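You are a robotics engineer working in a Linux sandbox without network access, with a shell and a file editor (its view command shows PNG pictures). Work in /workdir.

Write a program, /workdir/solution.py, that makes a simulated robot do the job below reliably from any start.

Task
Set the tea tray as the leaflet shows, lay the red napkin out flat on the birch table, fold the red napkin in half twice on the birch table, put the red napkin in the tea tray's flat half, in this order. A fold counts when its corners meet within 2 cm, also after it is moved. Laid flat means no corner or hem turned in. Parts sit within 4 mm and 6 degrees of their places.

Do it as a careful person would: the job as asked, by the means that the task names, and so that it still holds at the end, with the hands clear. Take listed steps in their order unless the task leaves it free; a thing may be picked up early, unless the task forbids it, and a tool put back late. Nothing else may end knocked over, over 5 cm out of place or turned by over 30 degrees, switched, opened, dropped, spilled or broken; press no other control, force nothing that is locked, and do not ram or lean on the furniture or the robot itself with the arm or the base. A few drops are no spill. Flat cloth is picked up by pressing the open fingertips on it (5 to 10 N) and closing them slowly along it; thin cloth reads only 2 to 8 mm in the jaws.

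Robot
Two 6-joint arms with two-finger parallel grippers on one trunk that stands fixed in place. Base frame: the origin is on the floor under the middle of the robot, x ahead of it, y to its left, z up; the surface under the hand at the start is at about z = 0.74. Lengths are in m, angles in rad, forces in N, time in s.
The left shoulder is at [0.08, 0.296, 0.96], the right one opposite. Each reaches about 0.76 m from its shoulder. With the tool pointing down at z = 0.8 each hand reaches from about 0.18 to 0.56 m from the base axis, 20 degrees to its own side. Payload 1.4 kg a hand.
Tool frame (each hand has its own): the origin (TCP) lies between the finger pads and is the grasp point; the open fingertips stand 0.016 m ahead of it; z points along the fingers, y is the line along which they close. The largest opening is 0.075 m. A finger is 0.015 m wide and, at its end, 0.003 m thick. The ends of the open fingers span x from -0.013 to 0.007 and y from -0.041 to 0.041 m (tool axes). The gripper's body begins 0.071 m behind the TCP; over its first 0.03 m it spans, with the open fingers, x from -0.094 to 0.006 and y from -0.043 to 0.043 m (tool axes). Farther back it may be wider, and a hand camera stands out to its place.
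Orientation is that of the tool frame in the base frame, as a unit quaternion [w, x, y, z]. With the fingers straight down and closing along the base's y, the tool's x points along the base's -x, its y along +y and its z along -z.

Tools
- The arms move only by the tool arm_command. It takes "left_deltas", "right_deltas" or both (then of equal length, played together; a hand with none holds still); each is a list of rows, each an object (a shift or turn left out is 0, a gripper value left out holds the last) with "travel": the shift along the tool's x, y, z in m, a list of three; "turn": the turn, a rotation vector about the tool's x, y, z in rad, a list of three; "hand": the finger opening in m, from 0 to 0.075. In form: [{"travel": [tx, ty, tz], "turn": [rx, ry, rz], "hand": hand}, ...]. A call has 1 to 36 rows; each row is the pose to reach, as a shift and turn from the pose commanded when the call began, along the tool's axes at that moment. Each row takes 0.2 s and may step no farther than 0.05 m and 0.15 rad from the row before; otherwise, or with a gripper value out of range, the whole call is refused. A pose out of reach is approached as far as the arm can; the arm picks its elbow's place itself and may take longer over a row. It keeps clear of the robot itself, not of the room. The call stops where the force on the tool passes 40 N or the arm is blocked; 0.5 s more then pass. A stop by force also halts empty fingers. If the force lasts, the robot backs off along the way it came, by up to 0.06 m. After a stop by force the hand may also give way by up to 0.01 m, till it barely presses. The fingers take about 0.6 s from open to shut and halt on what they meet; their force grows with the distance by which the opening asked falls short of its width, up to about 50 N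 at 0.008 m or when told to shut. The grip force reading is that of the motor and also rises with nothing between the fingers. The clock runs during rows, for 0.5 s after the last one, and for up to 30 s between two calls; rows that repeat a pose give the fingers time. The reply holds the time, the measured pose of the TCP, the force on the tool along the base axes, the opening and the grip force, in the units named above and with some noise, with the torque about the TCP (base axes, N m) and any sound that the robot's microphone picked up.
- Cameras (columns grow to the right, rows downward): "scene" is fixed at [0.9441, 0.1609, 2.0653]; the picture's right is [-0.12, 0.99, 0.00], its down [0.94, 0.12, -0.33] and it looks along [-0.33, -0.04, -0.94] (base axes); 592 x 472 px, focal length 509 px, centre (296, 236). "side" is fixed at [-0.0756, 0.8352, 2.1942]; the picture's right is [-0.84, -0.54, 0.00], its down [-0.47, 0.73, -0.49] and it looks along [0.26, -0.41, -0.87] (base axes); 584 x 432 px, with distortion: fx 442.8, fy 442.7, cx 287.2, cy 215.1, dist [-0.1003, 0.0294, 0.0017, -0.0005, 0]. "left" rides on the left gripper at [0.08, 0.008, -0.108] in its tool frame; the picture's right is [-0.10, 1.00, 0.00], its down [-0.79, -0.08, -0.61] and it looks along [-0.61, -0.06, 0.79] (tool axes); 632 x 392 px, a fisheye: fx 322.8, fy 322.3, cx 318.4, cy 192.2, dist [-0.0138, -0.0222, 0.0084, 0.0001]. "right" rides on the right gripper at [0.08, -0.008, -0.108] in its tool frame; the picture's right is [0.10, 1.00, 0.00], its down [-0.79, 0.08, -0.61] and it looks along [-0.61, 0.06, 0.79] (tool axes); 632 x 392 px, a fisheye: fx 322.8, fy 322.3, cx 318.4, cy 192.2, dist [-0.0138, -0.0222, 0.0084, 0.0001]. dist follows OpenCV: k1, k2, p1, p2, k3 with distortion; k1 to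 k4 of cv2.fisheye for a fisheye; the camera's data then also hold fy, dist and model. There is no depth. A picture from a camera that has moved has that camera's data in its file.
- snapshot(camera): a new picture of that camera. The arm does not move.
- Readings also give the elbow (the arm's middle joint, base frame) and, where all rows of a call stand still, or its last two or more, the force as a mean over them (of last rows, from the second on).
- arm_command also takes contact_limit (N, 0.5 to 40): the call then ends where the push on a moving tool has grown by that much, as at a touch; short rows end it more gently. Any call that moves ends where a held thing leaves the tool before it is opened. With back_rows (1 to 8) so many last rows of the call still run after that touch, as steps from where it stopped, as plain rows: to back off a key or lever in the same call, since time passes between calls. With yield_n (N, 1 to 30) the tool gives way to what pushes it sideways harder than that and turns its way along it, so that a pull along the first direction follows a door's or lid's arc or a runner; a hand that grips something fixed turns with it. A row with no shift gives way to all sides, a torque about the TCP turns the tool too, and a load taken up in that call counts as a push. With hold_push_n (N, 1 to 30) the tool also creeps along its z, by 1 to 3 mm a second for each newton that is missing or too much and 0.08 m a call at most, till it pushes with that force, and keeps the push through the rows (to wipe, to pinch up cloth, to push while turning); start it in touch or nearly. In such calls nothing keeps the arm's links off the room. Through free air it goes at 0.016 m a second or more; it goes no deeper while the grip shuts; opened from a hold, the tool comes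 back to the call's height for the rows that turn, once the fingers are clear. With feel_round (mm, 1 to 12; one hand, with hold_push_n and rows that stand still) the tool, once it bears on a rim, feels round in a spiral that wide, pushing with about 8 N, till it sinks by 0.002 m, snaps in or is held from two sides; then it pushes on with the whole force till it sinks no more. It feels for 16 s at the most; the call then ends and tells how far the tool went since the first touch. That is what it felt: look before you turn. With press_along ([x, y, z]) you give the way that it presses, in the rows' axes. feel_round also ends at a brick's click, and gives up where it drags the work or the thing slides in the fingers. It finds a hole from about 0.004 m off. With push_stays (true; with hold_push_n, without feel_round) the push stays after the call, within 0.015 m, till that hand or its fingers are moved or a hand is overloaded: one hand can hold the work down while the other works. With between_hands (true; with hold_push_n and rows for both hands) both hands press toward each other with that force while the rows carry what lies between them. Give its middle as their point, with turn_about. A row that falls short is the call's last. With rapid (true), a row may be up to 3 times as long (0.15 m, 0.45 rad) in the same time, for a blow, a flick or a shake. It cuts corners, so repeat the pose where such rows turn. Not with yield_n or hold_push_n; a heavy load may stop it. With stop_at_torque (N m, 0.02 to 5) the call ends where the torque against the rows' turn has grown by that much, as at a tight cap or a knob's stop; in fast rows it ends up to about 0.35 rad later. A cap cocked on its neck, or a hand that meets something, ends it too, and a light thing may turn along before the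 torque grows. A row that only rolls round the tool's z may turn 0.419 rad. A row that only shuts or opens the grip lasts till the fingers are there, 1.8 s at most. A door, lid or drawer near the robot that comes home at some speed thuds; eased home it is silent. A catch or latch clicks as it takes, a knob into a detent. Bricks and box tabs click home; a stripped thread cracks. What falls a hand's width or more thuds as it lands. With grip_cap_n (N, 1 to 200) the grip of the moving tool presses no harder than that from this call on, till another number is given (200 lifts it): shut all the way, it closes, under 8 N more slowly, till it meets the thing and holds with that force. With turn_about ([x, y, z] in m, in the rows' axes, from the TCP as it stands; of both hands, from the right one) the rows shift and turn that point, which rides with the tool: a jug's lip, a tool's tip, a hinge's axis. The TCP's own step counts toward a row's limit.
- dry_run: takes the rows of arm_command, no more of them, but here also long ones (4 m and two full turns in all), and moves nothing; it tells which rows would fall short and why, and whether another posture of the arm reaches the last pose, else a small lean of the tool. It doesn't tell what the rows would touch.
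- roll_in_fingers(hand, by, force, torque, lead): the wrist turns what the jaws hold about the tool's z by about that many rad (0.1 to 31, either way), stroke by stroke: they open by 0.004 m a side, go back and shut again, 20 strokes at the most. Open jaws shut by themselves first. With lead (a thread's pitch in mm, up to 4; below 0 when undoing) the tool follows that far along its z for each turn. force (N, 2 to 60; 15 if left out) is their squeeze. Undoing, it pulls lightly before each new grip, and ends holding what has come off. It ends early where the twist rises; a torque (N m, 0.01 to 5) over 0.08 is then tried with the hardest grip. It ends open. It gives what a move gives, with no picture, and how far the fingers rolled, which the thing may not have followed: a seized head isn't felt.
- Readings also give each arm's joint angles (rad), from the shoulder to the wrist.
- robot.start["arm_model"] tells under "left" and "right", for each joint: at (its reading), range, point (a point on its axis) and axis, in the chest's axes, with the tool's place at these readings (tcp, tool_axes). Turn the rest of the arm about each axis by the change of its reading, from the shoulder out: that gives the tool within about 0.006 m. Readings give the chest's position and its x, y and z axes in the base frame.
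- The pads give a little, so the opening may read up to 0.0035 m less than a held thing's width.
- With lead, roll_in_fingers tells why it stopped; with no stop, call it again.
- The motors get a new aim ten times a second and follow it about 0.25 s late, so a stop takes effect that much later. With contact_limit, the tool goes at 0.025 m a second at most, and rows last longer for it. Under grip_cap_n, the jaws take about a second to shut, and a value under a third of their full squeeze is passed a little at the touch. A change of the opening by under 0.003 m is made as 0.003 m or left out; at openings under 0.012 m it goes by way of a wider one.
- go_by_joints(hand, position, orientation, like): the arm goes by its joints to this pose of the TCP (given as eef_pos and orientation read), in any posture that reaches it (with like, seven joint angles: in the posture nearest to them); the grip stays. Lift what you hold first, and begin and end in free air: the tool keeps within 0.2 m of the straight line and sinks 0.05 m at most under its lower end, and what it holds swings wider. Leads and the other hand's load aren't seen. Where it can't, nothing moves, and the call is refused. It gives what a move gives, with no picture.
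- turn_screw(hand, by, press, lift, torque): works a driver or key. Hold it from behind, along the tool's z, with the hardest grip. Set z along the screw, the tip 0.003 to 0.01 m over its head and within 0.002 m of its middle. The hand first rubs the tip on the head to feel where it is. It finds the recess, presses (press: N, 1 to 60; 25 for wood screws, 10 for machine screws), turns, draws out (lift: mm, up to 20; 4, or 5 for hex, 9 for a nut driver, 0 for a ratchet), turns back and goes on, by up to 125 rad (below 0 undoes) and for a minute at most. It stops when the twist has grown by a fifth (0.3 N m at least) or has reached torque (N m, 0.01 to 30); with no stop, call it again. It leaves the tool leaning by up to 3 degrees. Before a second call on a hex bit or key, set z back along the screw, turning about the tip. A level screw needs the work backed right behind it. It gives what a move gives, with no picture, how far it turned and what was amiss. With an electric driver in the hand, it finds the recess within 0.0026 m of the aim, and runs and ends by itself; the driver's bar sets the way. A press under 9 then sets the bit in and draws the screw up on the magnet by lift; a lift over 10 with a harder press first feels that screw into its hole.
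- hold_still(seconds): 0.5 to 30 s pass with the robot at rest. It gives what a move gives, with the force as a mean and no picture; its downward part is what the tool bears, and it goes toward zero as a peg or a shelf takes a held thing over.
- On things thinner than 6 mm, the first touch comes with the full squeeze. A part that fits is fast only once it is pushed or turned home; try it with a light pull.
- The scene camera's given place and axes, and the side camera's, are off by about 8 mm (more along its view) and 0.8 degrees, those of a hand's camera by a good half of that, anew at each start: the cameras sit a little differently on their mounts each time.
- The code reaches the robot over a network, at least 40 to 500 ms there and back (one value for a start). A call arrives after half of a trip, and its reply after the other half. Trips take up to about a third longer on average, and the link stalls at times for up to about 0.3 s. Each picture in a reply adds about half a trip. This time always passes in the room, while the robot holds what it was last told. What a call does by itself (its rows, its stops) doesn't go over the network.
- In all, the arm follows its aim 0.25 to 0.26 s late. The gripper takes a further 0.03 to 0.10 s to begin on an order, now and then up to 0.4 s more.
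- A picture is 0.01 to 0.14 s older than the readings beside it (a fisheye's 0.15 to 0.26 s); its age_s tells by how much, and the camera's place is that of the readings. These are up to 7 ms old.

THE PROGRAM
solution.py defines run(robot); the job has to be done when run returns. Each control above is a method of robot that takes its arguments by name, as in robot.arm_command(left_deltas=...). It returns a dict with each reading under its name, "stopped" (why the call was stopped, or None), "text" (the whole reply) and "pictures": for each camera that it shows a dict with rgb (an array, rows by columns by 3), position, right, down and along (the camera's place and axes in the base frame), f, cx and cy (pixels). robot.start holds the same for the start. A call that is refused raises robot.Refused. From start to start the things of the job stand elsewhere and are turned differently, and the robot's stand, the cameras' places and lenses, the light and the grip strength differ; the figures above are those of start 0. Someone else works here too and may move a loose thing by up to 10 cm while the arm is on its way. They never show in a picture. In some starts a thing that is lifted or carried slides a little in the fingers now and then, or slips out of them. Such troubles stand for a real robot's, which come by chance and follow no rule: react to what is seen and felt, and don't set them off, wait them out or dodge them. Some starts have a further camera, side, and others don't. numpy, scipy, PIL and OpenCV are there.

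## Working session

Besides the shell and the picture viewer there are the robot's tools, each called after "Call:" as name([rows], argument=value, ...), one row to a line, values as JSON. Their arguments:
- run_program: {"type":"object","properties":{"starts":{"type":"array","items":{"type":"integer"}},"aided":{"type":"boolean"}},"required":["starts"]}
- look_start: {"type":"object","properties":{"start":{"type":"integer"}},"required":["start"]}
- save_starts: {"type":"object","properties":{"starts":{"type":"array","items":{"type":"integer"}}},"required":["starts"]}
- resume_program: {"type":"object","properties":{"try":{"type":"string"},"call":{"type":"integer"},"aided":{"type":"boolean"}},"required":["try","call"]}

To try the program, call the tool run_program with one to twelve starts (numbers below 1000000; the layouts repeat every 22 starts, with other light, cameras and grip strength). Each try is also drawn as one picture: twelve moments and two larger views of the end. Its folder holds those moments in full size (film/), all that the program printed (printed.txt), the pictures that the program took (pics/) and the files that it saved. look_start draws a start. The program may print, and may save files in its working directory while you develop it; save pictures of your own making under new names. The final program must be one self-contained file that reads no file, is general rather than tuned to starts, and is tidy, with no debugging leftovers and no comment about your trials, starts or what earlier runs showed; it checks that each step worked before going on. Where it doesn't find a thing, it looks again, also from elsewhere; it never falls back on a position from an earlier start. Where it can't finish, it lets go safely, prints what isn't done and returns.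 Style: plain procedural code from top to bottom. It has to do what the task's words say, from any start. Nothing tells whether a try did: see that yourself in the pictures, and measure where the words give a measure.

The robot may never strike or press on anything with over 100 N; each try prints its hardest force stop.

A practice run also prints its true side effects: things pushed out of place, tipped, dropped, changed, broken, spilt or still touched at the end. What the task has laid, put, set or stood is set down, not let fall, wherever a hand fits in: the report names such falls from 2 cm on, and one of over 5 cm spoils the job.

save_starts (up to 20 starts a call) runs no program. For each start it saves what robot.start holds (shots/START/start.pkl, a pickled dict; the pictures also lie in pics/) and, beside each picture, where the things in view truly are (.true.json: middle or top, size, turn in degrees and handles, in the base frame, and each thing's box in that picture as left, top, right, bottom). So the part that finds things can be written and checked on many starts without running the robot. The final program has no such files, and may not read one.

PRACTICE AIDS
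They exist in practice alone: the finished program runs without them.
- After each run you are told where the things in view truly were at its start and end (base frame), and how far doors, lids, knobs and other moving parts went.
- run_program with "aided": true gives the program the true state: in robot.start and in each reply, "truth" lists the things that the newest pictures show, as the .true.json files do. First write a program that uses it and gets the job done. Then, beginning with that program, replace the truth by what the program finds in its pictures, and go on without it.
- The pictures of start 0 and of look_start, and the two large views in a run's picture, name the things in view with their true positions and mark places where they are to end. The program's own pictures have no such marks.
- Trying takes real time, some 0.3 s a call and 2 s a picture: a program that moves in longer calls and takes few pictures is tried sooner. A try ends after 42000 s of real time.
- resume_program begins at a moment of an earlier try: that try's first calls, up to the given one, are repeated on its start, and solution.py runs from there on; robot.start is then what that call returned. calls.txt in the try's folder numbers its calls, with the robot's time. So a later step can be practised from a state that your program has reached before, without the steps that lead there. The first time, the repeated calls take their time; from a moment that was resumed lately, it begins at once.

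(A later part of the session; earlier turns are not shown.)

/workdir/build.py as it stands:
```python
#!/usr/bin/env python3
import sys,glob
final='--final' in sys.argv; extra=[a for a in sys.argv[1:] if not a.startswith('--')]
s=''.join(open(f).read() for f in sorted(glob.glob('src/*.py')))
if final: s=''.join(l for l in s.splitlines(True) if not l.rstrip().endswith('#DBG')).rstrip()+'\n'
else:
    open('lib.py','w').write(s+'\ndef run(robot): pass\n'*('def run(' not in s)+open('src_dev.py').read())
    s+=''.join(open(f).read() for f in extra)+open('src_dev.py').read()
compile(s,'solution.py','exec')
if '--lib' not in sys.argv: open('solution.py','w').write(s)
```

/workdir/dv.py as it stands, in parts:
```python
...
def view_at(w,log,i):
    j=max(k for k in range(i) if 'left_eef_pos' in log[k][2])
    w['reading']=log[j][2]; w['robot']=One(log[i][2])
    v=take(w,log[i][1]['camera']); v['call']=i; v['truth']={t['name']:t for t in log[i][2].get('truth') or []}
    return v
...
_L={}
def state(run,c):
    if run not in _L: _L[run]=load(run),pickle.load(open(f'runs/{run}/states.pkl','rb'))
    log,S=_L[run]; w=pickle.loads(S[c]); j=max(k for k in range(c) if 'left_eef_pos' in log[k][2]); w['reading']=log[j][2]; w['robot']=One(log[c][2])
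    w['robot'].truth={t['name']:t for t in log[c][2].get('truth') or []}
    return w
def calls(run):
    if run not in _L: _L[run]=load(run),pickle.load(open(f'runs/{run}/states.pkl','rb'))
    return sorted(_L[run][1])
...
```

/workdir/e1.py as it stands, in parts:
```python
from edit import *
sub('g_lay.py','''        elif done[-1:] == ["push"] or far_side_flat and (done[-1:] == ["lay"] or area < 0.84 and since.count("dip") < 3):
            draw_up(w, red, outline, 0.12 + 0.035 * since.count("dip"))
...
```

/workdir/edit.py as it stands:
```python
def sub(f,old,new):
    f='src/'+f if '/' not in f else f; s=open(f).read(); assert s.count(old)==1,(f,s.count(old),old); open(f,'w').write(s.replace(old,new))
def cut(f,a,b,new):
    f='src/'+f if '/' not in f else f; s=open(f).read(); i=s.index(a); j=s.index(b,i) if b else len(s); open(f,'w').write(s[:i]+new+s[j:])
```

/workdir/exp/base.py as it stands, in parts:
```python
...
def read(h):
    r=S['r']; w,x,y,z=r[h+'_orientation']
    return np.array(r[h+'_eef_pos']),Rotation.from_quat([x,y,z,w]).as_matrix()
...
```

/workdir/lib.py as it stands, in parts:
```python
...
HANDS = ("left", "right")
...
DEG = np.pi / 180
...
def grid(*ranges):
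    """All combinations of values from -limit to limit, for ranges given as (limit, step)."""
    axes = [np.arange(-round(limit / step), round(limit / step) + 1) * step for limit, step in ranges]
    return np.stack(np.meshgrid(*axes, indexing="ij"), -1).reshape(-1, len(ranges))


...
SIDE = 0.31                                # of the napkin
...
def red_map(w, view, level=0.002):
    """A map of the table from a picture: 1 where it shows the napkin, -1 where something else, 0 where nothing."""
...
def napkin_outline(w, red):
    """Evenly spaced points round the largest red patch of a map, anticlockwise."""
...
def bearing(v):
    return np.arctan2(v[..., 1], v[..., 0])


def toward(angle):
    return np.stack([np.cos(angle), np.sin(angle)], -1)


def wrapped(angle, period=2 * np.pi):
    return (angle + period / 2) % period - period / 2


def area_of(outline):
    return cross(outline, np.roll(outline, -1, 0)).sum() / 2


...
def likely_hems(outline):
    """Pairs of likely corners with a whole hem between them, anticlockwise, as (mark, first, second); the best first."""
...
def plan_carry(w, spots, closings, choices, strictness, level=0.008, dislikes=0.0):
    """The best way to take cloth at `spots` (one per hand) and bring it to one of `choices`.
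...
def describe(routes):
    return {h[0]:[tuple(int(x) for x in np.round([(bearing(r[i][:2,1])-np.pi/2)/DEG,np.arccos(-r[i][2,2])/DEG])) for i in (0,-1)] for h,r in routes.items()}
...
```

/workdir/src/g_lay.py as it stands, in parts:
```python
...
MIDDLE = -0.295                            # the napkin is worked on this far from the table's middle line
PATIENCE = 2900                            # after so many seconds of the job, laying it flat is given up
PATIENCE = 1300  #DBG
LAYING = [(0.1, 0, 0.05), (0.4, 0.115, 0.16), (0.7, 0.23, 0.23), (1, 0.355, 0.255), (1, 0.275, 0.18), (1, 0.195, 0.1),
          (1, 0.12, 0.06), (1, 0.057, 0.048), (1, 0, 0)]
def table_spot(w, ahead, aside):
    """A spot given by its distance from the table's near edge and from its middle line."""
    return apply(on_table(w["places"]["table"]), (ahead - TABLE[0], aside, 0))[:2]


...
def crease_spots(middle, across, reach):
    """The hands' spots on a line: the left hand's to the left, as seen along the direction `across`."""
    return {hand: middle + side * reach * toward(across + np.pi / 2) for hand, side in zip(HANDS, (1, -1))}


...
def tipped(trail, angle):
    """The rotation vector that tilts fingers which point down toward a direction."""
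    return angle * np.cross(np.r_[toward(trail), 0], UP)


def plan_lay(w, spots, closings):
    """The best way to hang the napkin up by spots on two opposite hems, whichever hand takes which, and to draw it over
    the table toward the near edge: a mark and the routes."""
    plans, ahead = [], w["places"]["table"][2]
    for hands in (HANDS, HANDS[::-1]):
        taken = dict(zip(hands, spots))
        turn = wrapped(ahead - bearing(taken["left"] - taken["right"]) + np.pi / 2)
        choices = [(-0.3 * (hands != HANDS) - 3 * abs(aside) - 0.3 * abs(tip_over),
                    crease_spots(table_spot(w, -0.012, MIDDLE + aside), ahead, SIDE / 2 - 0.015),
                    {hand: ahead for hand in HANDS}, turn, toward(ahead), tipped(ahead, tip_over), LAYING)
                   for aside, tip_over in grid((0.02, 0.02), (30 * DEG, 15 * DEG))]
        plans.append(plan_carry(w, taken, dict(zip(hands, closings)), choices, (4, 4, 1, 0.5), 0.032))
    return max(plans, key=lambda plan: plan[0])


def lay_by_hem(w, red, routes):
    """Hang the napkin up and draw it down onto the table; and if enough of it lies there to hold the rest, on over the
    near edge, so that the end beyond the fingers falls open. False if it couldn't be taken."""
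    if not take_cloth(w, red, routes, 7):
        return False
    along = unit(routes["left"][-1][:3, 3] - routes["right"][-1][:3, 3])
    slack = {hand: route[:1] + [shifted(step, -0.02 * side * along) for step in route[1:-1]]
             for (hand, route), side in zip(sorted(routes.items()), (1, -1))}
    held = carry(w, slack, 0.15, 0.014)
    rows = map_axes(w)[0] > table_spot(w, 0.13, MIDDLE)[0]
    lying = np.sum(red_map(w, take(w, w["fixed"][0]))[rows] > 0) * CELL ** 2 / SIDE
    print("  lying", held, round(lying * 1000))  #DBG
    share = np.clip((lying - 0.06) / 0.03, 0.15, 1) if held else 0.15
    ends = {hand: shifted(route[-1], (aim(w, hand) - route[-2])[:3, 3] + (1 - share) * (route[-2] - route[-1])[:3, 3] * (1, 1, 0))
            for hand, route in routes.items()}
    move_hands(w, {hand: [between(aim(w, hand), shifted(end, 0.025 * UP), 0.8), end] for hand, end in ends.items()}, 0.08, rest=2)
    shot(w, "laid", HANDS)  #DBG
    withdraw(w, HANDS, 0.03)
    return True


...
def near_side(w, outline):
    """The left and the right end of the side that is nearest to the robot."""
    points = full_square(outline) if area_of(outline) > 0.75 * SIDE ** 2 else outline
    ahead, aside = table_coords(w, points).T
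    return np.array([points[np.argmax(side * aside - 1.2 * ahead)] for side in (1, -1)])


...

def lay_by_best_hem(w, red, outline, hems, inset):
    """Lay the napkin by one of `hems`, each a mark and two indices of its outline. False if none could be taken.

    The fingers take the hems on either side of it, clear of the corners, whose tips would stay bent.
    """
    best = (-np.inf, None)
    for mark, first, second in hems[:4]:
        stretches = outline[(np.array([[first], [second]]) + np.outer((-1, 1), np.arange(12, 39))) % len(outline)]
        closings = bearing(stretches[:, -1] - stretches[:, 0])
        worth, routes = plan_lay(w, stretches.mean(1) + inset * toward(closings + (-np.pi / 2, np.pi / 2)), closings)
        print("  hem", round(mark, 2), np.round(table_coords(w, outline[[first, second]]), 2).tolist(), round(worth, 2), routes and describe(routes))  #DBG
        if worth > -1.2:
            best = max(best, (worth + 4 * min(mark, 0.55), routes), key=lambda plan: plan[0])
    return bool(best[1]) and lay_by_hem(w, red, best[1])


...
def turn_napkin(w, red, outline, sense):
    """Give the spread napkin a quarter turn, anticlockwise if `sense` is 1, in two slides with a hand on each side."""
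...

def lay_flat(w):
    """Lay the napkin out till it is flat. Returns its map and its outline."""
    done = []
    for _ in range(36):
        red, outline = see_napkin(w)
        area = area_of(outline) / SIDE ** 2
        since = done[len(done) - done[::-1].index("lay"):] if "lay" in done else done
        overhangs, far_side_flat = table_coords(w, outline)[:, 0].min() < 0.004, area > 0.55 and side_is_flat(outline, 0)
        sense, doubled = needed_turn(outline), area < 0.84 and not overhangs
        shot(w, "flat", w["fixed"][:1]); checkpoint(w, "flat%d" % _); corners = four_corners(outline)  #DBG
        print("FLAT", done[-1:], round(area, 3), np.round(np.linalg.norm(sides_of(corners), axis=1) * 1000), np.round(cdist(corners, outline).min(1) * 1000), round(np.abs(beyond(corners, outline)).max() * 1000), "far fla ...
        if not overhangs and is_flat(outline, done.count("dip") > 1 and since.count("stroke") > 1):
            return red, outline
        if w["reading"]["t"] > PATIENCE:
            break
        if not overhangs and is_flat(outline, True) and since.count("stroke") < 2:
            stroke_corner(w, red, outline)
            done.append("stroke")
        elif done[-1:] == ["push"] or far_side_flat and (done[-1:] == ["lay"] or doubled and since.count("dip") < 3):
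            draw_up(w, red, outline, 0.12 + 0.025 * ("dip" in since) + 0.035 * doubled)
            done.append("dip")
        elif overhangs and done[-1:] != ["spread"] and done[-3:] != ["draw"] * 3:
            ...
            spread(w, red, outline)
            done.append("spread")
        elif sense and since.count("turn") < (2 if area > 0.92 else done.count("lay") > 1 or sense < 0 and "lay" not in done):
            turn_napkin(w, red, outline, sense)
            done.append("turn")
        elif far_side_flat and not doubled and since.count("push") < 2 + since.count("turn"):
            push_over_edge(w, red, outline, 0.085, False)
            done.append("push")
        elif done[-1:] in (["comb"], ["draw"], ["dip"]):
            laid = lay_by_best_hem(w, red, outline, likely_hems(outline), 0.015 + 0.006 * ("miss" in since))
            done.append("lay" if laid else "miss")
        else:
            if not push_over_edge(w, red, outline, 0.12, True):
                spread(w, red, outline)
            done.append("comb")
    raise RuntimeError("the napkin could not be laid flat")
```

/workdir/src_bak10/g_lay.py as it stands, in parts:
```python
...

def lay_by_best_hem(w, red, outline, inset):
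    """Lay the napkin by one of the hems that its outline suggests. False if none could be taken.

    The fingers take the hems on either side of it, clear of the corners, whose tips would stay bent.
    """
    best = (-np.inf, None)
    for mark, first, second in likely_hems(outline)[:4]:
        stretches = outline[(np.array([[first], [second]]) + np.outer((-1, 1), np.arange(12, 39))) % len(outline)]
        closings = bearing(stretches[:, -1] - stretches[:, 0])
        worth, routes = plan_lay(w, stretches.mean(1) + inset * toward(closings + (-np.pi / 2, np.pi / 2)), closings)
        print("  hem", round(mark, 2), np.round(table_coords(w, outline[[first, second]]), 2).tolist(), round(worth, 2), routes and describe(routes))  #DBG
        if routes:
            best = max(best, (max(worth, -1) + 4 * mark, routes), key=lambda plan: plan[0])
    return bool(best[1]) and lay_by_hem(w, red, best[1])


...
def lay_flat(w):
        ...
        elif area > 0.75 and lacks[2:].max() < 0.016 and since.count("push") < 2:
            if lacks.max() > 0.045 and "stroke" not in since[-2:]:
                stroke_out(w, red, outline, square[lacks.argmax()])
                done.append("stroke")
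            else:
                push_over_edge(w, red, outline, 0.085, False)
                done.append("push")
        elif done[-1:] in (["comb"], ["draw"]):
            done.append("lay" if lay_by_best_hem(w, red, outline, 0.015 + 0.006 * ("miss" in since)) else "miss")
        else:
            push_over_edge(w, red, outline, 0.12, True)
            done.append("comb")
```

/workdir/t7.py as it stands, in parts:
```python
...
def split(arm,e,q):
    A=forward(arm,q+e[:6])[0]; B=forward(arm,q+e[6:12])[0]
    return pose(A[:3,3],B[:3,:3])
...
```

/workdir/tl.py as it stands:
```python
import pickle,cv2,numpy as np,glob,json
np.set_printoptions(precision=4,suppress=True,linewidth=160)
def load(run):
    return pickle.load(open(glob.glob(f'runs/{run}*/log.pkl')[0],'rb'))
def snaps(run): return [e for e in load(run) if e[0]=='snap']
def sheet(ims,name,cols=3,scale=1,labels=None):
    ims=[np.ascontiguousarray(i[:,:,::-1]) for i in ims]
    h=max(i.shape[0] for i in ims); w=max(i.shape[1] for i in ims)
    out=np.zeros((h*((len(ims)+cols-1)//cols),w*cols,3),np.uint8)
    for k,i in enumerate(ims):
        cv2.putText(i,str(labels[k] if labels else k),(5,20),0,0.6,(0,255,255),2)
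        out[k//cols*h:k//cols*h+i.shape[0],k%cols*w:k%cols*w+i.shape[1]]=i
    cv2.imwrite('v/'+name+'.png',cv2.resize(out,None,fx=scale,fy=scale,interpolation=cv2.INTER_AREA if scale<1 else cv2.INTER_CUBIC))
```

```bash
cd /workdir && python3 - <<'E'
from edit import *
cut('g_lay.py','def plan_lay(','\n\ndef lay_by_hem','''def plan_lay(w, spots, closings):
    """The best way to hang the napkin up by a spot for each hand, on two opposite hems, and to draw it over the table
    toward the near edge: a mark and the routes."""
    ahead = w["places"]["table"][2]
    turn = wrapped(ahead - bearing(spots[0] - spots[1]) + np.pi / 2)
    choices = [(-3 * abs(aside) - 0.3 * abs(tip_over),
                crease_spots(table_spot(w, -0.012, MIDDLE + aside), ahead, SIDE / 2 - 0.015),
                {hand: ahead for hand in HANDS}, turn, toward(ahead), tipped(ahead, tip_over), LAYING)
               for aside, tip_over in grid((0.02, 0.02), (30 * DEG, 15 * DEG))]
    return plan_carry(w, dict(zip(HANDS, spots)), dict(zip(HANDS, closings)), choices, (4, 4, 1, 0.5), 0.032)
''')
cut('g_lay.py','def lay_by_best_hem(','        stretches = ','''def lay_by_best_hem(w, red, outline, inset):
    """Lay the napkin by the likeliest hem on its near or its right side. False if none could be taken.

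    The fingers take the hems on either side of it, clear of the corners, whose tips would stay bent.
    """
    hems = [hem for hem in likely_hems(outline) if (outline[hem[2]] - outline[hem[1]]) @ toward(-60 * DEG) > 0]
    best = (-np.inf, None)
    for mark, first, second in hems[:3] + [(0, *cdist(near_side(w, outline), outline).argmin(1))]:
''')
sub('g_lay.py','lay_by_best_hem(w, red, outline, likely_hems(outline), 0.015','lay_by_best_hem(w, red, outline, 0.015')
sub('g_lay.py','''PATIENCE = 2900                            # after so many seconds of the job, laying it flat is given up
PATIENCE = 1300  #DBG
''','''PATIENCE = 1600                            # after so many seconds of work on the napkin, laying it flat is given up
PATIENCE = 900  #DBG
''')
sub('g_lay.py','if w["reading"]["t"] > PATIENCE:','if w["reading"]["t"] > w.setdefault("deadline", w["reading"]["t"] + PATIENCE):')
sub('g_lay.py','''        since = done[len(done) - done[::-1].index("lay"):] if "lay" in done else done
''','''        since = after_last(done, "lay")
''')
sub('g_lay.py','''def lay_flat(w):''','''def after_last(done, action):
    return done[len(done) - done[::-1].index(action):] if action in done else done


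def lay_flat(w):''')
sub('g_lay.py','''        elif done[-1:] in (["comb"], ["draw"], ["dip"]):''','''        elif area > 0.6 and after_last(done, "turn").count("lay") + after_last(done, "turn").count("miss") > 2:
            turn_napkin(w, red, outline, 1)
            done.append("turn")
        elif done[-1:] in (["comb"], ["draw"], ["dip"]):''')
E
./build.py --lib; sed -n '/^def plan_lay/,/^def lay_by_hem/p;/^def lay_by_best_hem/,/^def shift_napkin/p' src/g_lay.py; grep -n "def make_world" -A14 src/*.py; grep -n "FLAT" runs/148_start514/dbg.txt | head -3; cat sq.sh
```

```text
def plan_lay(w, spots, closings):
    """The best way to hang the napkin up by a spot for each hand, on two opposite hems, and to draw it over the table
    toward the near edge: a mark and the routes."""
    ahead = w["places"]["table"][2]
    turn = wrapped(ahead - bearing(spots[0] - spots[1]) + np.pi / 2)
    choices = [(-3 * abs(aside) - 0.3 * abs(tip_over),
                crease_spots(table_spot(w, -0.012, MIDDLE + aside), ahead, SIDE / 2 - 0.015),
                {hand: ahead for hand in HANDS}, turn, toward(ahead), tipped(ahead, tip_over), LAYING)
               for aside, tip_over in grid((0.02, 0.02), (30 * DEG, 15 * DEG))]
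    return plan_carry(w, dict(zip(HANDS, spots)), dict(zip(HANDS, closings)), choices, (4, 4, 1, 0.5), 0.032)


def lay_by_hem(w, red, routes):
def lay_by_best_hem(w, red, outline, inset):
    """Lay the napkin by the likeliest hem on its near or its right side. False if none could be taken.

    The fingers take the hems on either side of it, clear of the corners, whose tips would stay bent.
    """
    hems = [hem for hem in likely_hems(outline) if (outline[hem[2]] - outline[hem[1]]) @ toward(-60 * DEG) > 0]
    best = (-np.inf, None)
    for mark, first, second in hems[:3] + [(0, *cdist(near_side(w, outline), outline).argmin(1))]:
        stretches = outline[(np.array([[first], [second]]) + np.outer((-1, 1), np.arange(12, 39))) % len(outline)]
        closings = bearing(stretches[:, -1] - stretches[:, 0])
        worth, routes = plan_lay(w, stretches.mean(1) + inset * toward(closings + (-np.pi / 2, np.pi / 2)), closings)
        print("  hem", round(mark, 2), np.round(table_coords(w, outline[[first, second]]), 2).tolist(), round(worth, 2), routes and describe(routes))  #DBG
        if worth > -1.2:
            best = max(best, (worth + 4 * min(mark, 0.55), routes), key=lambda plan: plan[0])
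    return bool(best[1]) and lay_by_hem(w, red, best[1])


def shift_napkin(w, red, outline, middle, turn):
src/a_base.py:280:def make_world(robot):
src/a_base.py-281-    w = {"robot": robot, "reading": robot.start, "arms": {hand: make_arm(robot.start, hand) for hand in HANDS},
src/a_base.py-282-         "errors": {hand: np.zeros(len(ARM_SIGMA)) for hand in HANDS},
src/a_base.py-283-         "local": {hand: np.eye(4) for hand in HANDS}, "parts": {}, "set": [], "held": {}, "steps done": 0,
src/a_base.py-284-         "fixed": [name for name in robot.start["pictures"] if name not in HANDS]}
src/a_base.py-285-    w["errors"].update({name: np.zeros(6) for name in w["fixed"]})
src/a_base.py-286-    w["commanded"] = {hand: read_pose(w, hand) for hand in HANDS}
src/a_base.py-287-    w["mounts"] = {hand: inverse(read_pose(w, hand)) @ stated_pose(robot.start["pictures"][hand]) for hand in HANDS}
src/a_base.py-288-    return w
src/a_base.py-289-
276:FLAT [] 0.31 [148. 223. 223. 135.] [ 7. 18. 31.  6.] 19 far flat False
282:FLAT ['spread'] 0.673 [276. 185. 272. 355.] [10. 54.  4. 37.] 43 far flat False
290:FLAT ['comb'] 0.671 [321. 262. 281. 233.] [ 6.  7. 66. 58.] 50 far flat False
#!/bin/bash
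# sq.sh RUN : sequence of laying steps
for d in runs/$1_*; do echo -n "${d:9} L$(( ${d##*start} % 22 )) t0=$(grep -m1 'SHOT.* flat' $d/dbg.txt | cut -d' ' -f5): "; grep -E "^FLAT|  open|shake|BAD|^FOLD" $d/dbg.txt | awk '{if($1=="FLAT")printf "%s %.2f; ",$2,$3; else if($1~/FOLD/) printf "%s; ",$1; else printf "%s %s; ",$1,$2}' | tr -d "[]'" | sed 's/ 0\./ ./g'; echo; done
```

```bash
cd /workdir && cat > t184.py <<'E'
from dv import *
import dv,lib,sys,io,contextlib
lib.lay_by_hem=lambda w,red,routes: describe(routes)
for run in ('148_start514','148_start513','148_start507','145_start472'):
    S=[int(l.split()[1]) for l in open(f'runs/{run}/dbg.txt') if l.startswith('SHOT') and l.split()[2]=='flat']
    for c in S[-9:]:
        w=state(run,c); v=view_at(w,dv._L[run][0],c); red=red_map(w,v); o=napkin_outline(w,red)
        f=io.StringIO()
        with contextlib.redirect_stdout(f): r=lay_by_best_hem(w,red,o,.015)
        print(run[9:],c,round(area_of(o)/SIDE**2,2),[(l.split()[1],l.split(']]')[1].split()[0]) for l in f.getvalue().splitlines()],r)
    dv._L.clear()
E
time python3 t184.py | tr -d "'" | cut -c1-170
```

```text
514 719 0.71 [(0.66, -inf), (0.16, -inf), (0, 0.09)] {l: [(77, 30), (60, 30)], r: [(-268, 0), (90, 0)]}
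514 736 0.78 [(0.67, -inf), (0.23, 0.99), (0, 0.99)] {l: [(-100, 10), (-90, 10)], r: [(-257, 0), (90, 0)]}
514 752 0.83 [(0.66, -inf), (0.09, 0.82), (0.05, 0.99), (0, 0.99)] {l: [(-106, 30), (-90, 30)], r: [(-258, 0), (90, 0)]}
514 791 0.39 [(0.17, -inf), (0.13, 0.99), (0, 0.99)] {l: [(-83, 10), (-90, 10)], r: [(-49, 0), (-90, 0)]}
514 807 0.39 [(0.18, -inf), (0.05, 0.94), (0.02, 0.82), (0, 0.94)] {l: [(-76, 20), (-90, 20)], r: [(-44, 0), (-90, 0)]}
514 823 0.41 [(0.05, -inf), (0.02, 0.82), (0.01, 0.61), (0, 0.68)] {l: [(-74, 30), (-90, 30)], r: [(-43, 0), (-90, 0)]}
514 840 0.52 [(0.2, -inf), (0.05, 0.94), (0.05, 0.99), (0, 0.99)] {l: [(-74, 10), (-90, 10)], r: [(-269, 0), (90, 0)]}
514 857 0.53 [(0.23, -inf), (0.11, -inf), (0.06, 0.61), (0, 0.68)] {l: [(-75, 30), (-75, 30)], r: [(-254, 0), (90, 0)]}
514 900 0.3 [(0.01, 1.0), (0.01, 1.0), (0, 1.0)] {l: [(-27, 0), (-90, 0)], r: [(-260, 0), (90, 0)]}
513 579 0.57 [(0.5, 0.88), (0.23, -inf), (0, 0.88)] {l: [(-83, 20), (-90, 20)], r: [(-260, 0), (-270, 0)]}
513 596 0.87 [(0.46, 0.9), (0.11, -inf), (0, 0.9)] {l: [(-86, 10), (-90, 20)], r: [(-268, 0), (-270, 0)]}
513 611 0.99 [(0.68, -inf), (0.38, 0.88), (0, 0.88)] {l: [(-90, 20), (-90, 20)], r: [(88, 0), (-270, 0)]}
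513 631 0.91 [(0.69, 0.88), (0.13, -inf), (0, 0.88)] {l: [(-81, 20), (-90, 20)], r: [(-259, 0), (-270, 0)]}
513 648 0.78 [(0.5, 0.88), (0.13, -inf), (0, 0.88)] {l: [(-82, 20), (-90, 20)], r: [(-261, 0), (-270, 0)]}
513 663 0.99 [(0.62, -inf), (0.59, 0.78), (0, 0.78)] {l: [(-93, 30), (-75, 30)], r: [(82, 0), (-270, 0)]}
513 754 0.23 [(0.16, 0.43), (0, 0.78)] {l: [(-30, 30), (60, 10)], r: [(-33, 0), (-75, 0)]}
513 771 0.26 [(0, 0.61)] {l: [(-48, 40), (-90, 30)], r: [(-48, 0), (-90, 0)]}
513 788 0.24 [(0.04, 0.61), (0.02, -inf), (0.02, 0.61), (0, 0.61)] {l: [(-47, 40), (-90, 30)], r: [(-62, 10), (-90, 10)]}
507 568 0.77 [(0.61, 0.38), (0.2, -inf), (0.03, 0.94), (0, 0.82)] {l: [(-14, 40), (-90, 40)], r: [(-12, 40), (-90, 40)]}
507 586 0.76 [(0.14, -inf), (0.1, 0.68), (0, 0.94)] {l: [(-92, 30), (-75, 30)], r: [(83, 0), (-270, 0)]}
507 627 0.65 [(0.48, -inf), (0.16, 1.0), (0, 1.0)] {l: [(-53, 0), (-90, 0)], r: [(-261, 0), (-270, 0)]}
507 647 0.89 [(0.74, -inf), (0.23, 0.99), (0, 1.0)] {l: [(-75, 10), (-90, 10)], r: [(-249, 0), (-270, 0)]}
507 664 0.86 [(0.26, 1.0), (0.14, -inf), (0, 1.0)] {l: [(-85, 0), (-90, 0)], r: [(-265, 0), (-270, 0)]}
507 679 0.9 [(0.71, -inf), (0.16, 0.99), (0, 0.99)] {l: [(-79, 10), (-90, 10)], r: [(-261, 0), (-270, 0)]}
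507 696 0.84 [(0.23, 1.0), (0.14, -inf), (0, 1.0)] {l: [(-87, 0), (-90, 0)], r: [(90, 0), (-270, 0)]}
507 712 0.95 [(0.71, -inf), (0.39, 1.0), (0, 1.0)] {l: [(-86, 0), (-90, 0)], r: [(-268, 0), (-270, 0)]}
507 727 0.99 [(0.36, 1.0), (0.36, -inf), (0, 1.0)] {l: [(-90, 0), (-90, 0)], r: [(-268, 0), (-270, 0)]}
472 1175 0.5 [(0.04, 0.87), (0.02, 0.85), (0.02, -4.0), (0, 0.85)] {l: [(-79, 0), (-90, 15)], r: [(-228, 20), (-270, 25)]}
472 1191 0.52 [(0.03, 0.87), (0.03, 0.72), (0.02, 0.79), (0, 0.72)] {l: [(-79, 20), (-90, 25)], r: [(-223, 10), (-270, 18)]}
472 1233 0.41 [(0.32, -inf), (0.3, 0.88), (0, 0.83)] {l: [(43, 10), (75, 20)], r: [(85, 0), (-270, 15)]}
472 1249 0.55 [(0.16, 0.91), (0.1, 0.91), (0, 0.92)] {l: [(-102, 0), (-90, 15)], r: [(-243, 0), (-270, 15)]}
472 1290 0.44 [(0.17, 0.91), (0.12, 0.91), (0, 0.91)] {l: [(-125, 0), (-90, 15)], r: [(-80, 10), (-90, 18)]}
472 1306 0.52 [(0.19, 0.92), (0, 0.92)] {l: [(-124, 0), (-90, 15)], r: [(-251, 0), (-270, 15)]}
472 1348 0.34 [(0.05, 0.82), (0.02, 0.88), (0.01, 0.92), (0, 0.82)] {l: [(61, 10), (75, 20)], r: [(-46, 20), (-90, 18)]}
472 1364 0.33 [(0.04, 0.91), (0.03, 0.91), (0.02, 0.92), (0, 0.92)] {l: [(-119, 0), (-90, 15)], r: [(-42, 10), (-90, 18)]}
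472 1380 0.48 [(0, 0.91)] {l: [(-114, 0), (-90, 15)], r: [(-47, 10), (-90, 18)]}
real	0m15.616s
user	0m14.515s
sys	0m0.803s
```

```bash
cd /workdir && grep -v "^  look\|^SHOT" runs/148_start511/dbg.txt | cut -c1-110 | awk '{print $1,$2}' | sed 's/[0-9.-]*$//' | sort | uniq -c | sort -rn | head -20; python3 - <<'E'
import re
for s in (511,510,507,502):
    L=open(f'/workdir/runs/148_start{s}/calls.txt').read().splitlines()
    if s==511: print(L[5][:150])
    T=[float(re.search(r'([\d.]+) s',l)[1]) for l in L if re.search(r'([\d.]+) s',l)]
    d=[(round(b-a),i) for i,(a,b) in enumerate(zip(T,T[1:])) if b-a>12]
    print(s,len(T),sum(x for x,_ in d),d)
E
```

```text
    176 held [
    101 over [
    100 sunk [
     33 loose [
     14 plan sugar
     14 !! 
     11 gripped 
      8 seated? [
      7 == sugar
      4 plan tea
      4 File "solution.py",
      3 aside 
      2 red, outline
      2 plan mint
      2 plan cup
      2 found tea
      2 found sugar
      2 SET ([0.559,
      2 == tea
      1 ~~~~~~~~~~^^^ 
6 14.1 s arm_command
511 1049 14 [(14, 30)]
510 766 15 [(15, 30)]
507 877 14 [(14, 30)]
502 943 14 [(14, 30)]
```

```bash
cd /workdir && grep "^==\|!!\|SET\|aside\|seated\|gripped\|plan " runs/148_start511/dbg.txt | cut -c1-150 | head -70; grep "sunk\|loose" runs/148_start511/dbg.txt | sed -n 30,50p | cut -c1-150
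```

```text
== mint tea tin 68.9
  plan mint tea tin [1. 1.] [ 40. -12.]
  plan mint tea tin [1. 1.] [ 40. -12.]
  gripped 0.0473 ([0.431, 0.219, 0.778], 0)
  !! 90 168.6 stopped in row 3 (left hand): th (contact)
  !! 115 205.4 stopped in row 5 (left hand): th (contact)
    seated? [ 0.3  0.1 -0.1] 0.5 0.69 ([0.663, 0.42, 0.775], 0)
  SET ([0.663, 0.42, 0.775], 0)
== sugar pot 218.1
  plan sugar pot [1.   0.97] [ 35. -26.]
  plan sugar pot [1.   0.97] [ 35. -26.]
  gripped 0.0413 ([0.395, 0.135, 0.77], 0)
    seated? [-0.4  0.6  0.1] 0.2 0.9 ([0.662, 0.342, 0.767], 0)
  SET ([0.662, 0.342, 0.767], 0)
== sugar pot lid 320.2
  plan sugar pot lid [0.9 1. ] [ 55. -83.]
  plan sugar pot lid [0.83 1.  ] [ 40. -83.]
  gripped 0.0413 ([0.398, 0.028, 0.753], 18)
    seated? [ 7.9  0.4 -2.4] 0.4 0.72 ([0.664, 0.342, 0.791], 0)
== sugar pot lid 447.6
  plan sugar pot lid [0.93 1.  ] [40.  4.]
  plan sugar pot lid [0.95 1.  ] [40.  4.]
  gripped 0.0416 ([0.664, 0.343, 0.791], 0)
    seated? [-0.9  1.3  2.6] 17.5 0.63 ([0.656, 0.342, 0.794], 17)
== sugar pot lid 555.5
  plan sugar pot lid [0.86 1.  ] [40. 49.]
  plan sugar pot lid [0.87 0.92] [35. 64.]
  gripped 0.0416 ([0.657, 0.34, 0.795], 17)
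  !! 382 638.0 stopped in row 4 (left hand): th (contact)
  aside 0.5 [0.    0.    1.    0.428 0.242 0.748]
  !! 412 687.8 stopped in row 4 (left hand): th (contact)
== sugar pot lid 693.8
  plan sugar pot lid [0.65 0.84] [35. -9.]
  plan sugar pot lid [0.57 1.  ] [40. -9.]
  gripped 0.0416 ([0.426, 0.239, 0.757], 0)
  !! 488 806.9 stopped in row 3 (left hand): th (contact)
  !! 517 852.2 ['left hand out of reach, approached as far as the arm can: row 5 (row 5: the arm is stretched; short by 0.005 m and 0.017 rad)']
  !! 518 853.4 ['left hand out of reach, approached as far as the arm can: row 1 (row 1: the arm is stretched; short by 0.005 m and 0.0 rad)']
  !! 522 860.1 stopped in row 6 (left hand): th (contact)
  !! 525 864.9 ['left hand out of reach, approached as far as the arm can: row 3 (row 3: the arm is stretched; short by 0.011 m and 0.0 rad)']
  aside 0.58 [0.    0.    1.    0.428 0.242 0.748]
  !! 552 909.8 stopped in row 6 (left hand): th (contact)
== sugar pot lid 916.1
  plan sugar pot lid [0.65 0.83] [35. -9.]
  plan sugar pot lid [0.53 1.  ] [40. -9.]
  gripped 0.0413 ([0.424, 0.238, 0.757], 0)
  !! 628 1029.2 stopped in row 4 (left hand): th (contact)
  !! 661 1081.8 stopped in row 6 (left hand): th (contact)
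  !! 690 1127.6 stopped in row 5 (left hand): th (contact)
  aside 0.51 [0.    0.    1.    0.428 0.242 0.748]
  !! 721 1177.7 stopped in row 5 (left hand): th (contact)
== sugar pot lid 1183.7
  plan sugar pot lid [0.65 0.73] [35. -9.]
  plan sugar pot lid [0.52 1.  ] [40. -9.]
  gripped 0.0409 ([0.427, 0.238, 0.757], 0)
    seated? [ 0.5 -0.2 -0.1] 0.3 0.68 ([0.666, 0.34, 0.791], 0)
  SET ([0.666, 0.34, 0.791], 0)
== tea cup 1353.4
  plan tea cup [1. 1.] [15. 30.]
  plan tea cup [1. 1.] [15. 30.]
  gripped 0.0549 ([0.446, 0.521, 0.784], 0)
    seated? [-1.8 -0.6  0.5] 0.0 0.89 ([0.559, 0.384, 0.781], 0)
  SET ([0.559, 0.384, 0.781], 0)
== tea infuser 1443.7
  plan tea infuser [1. 1.] [20. 16.]
  plan tea infuser [1. 1.] [20. 16.]
  gripped 0.057 ([0.454, 0.408, 0.775], 0)
    seated? [-0.  -0.4 -0.8] 0.2 0.88 ([0.559, 0.384, 0.8], 0)
  SET ([0.559, 0.384, 0.8], 0)
== cup lid 1608.5
    loose [0.6668 0.342  0.7897] 0.2 0.64 ([0.664, 0.342, 0.791], 0)
    sunk [0.2 0.7 0.4]
    loose [0.6663 0.3422 0.7901] 0.4 0.72 ([0.664, 0.342, 0.791], 0)
    sunk [-1.1  0.6 -2.9]
    sunk [-0.9 -0.1  2. ]
    sunk [-0.3 -0.2 -0.1]
    sunk [-0.4 -0.1 -3.5]
    sunk [0.9 2.2 0.7]
    sunk [-0.2  0.2  0.4]
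    loose [0.6595 0.3423 0.7934] 15.9 0.66 ([0.656, 0.342, 0.794], 17)
    sunk [ 0.8 -1.5  2.3]
    loose [0.6589 0.3418 0.7935] 15.7 0.77 ([0.656, 0.342, 0.794], 17)
    sunk [ 0.2 -0.6 -1.1]
    loose [0.6587 0.3414 0.7936] 16.6 0.63 ([0.656, 0.342, 0.794], 17)
    sunk [-0.1  0.1  1.5]
    sunk [-0.1  1.2  0.5]
    sunk [4.4 1.6 3.7]
    sunk [5.6 0.3 3.2]
    sunk [1.9 0.5 2.8]
    sunk [-8.2  0.2 -4.1]
    sunk [-3.2  0.6  0.5]
```

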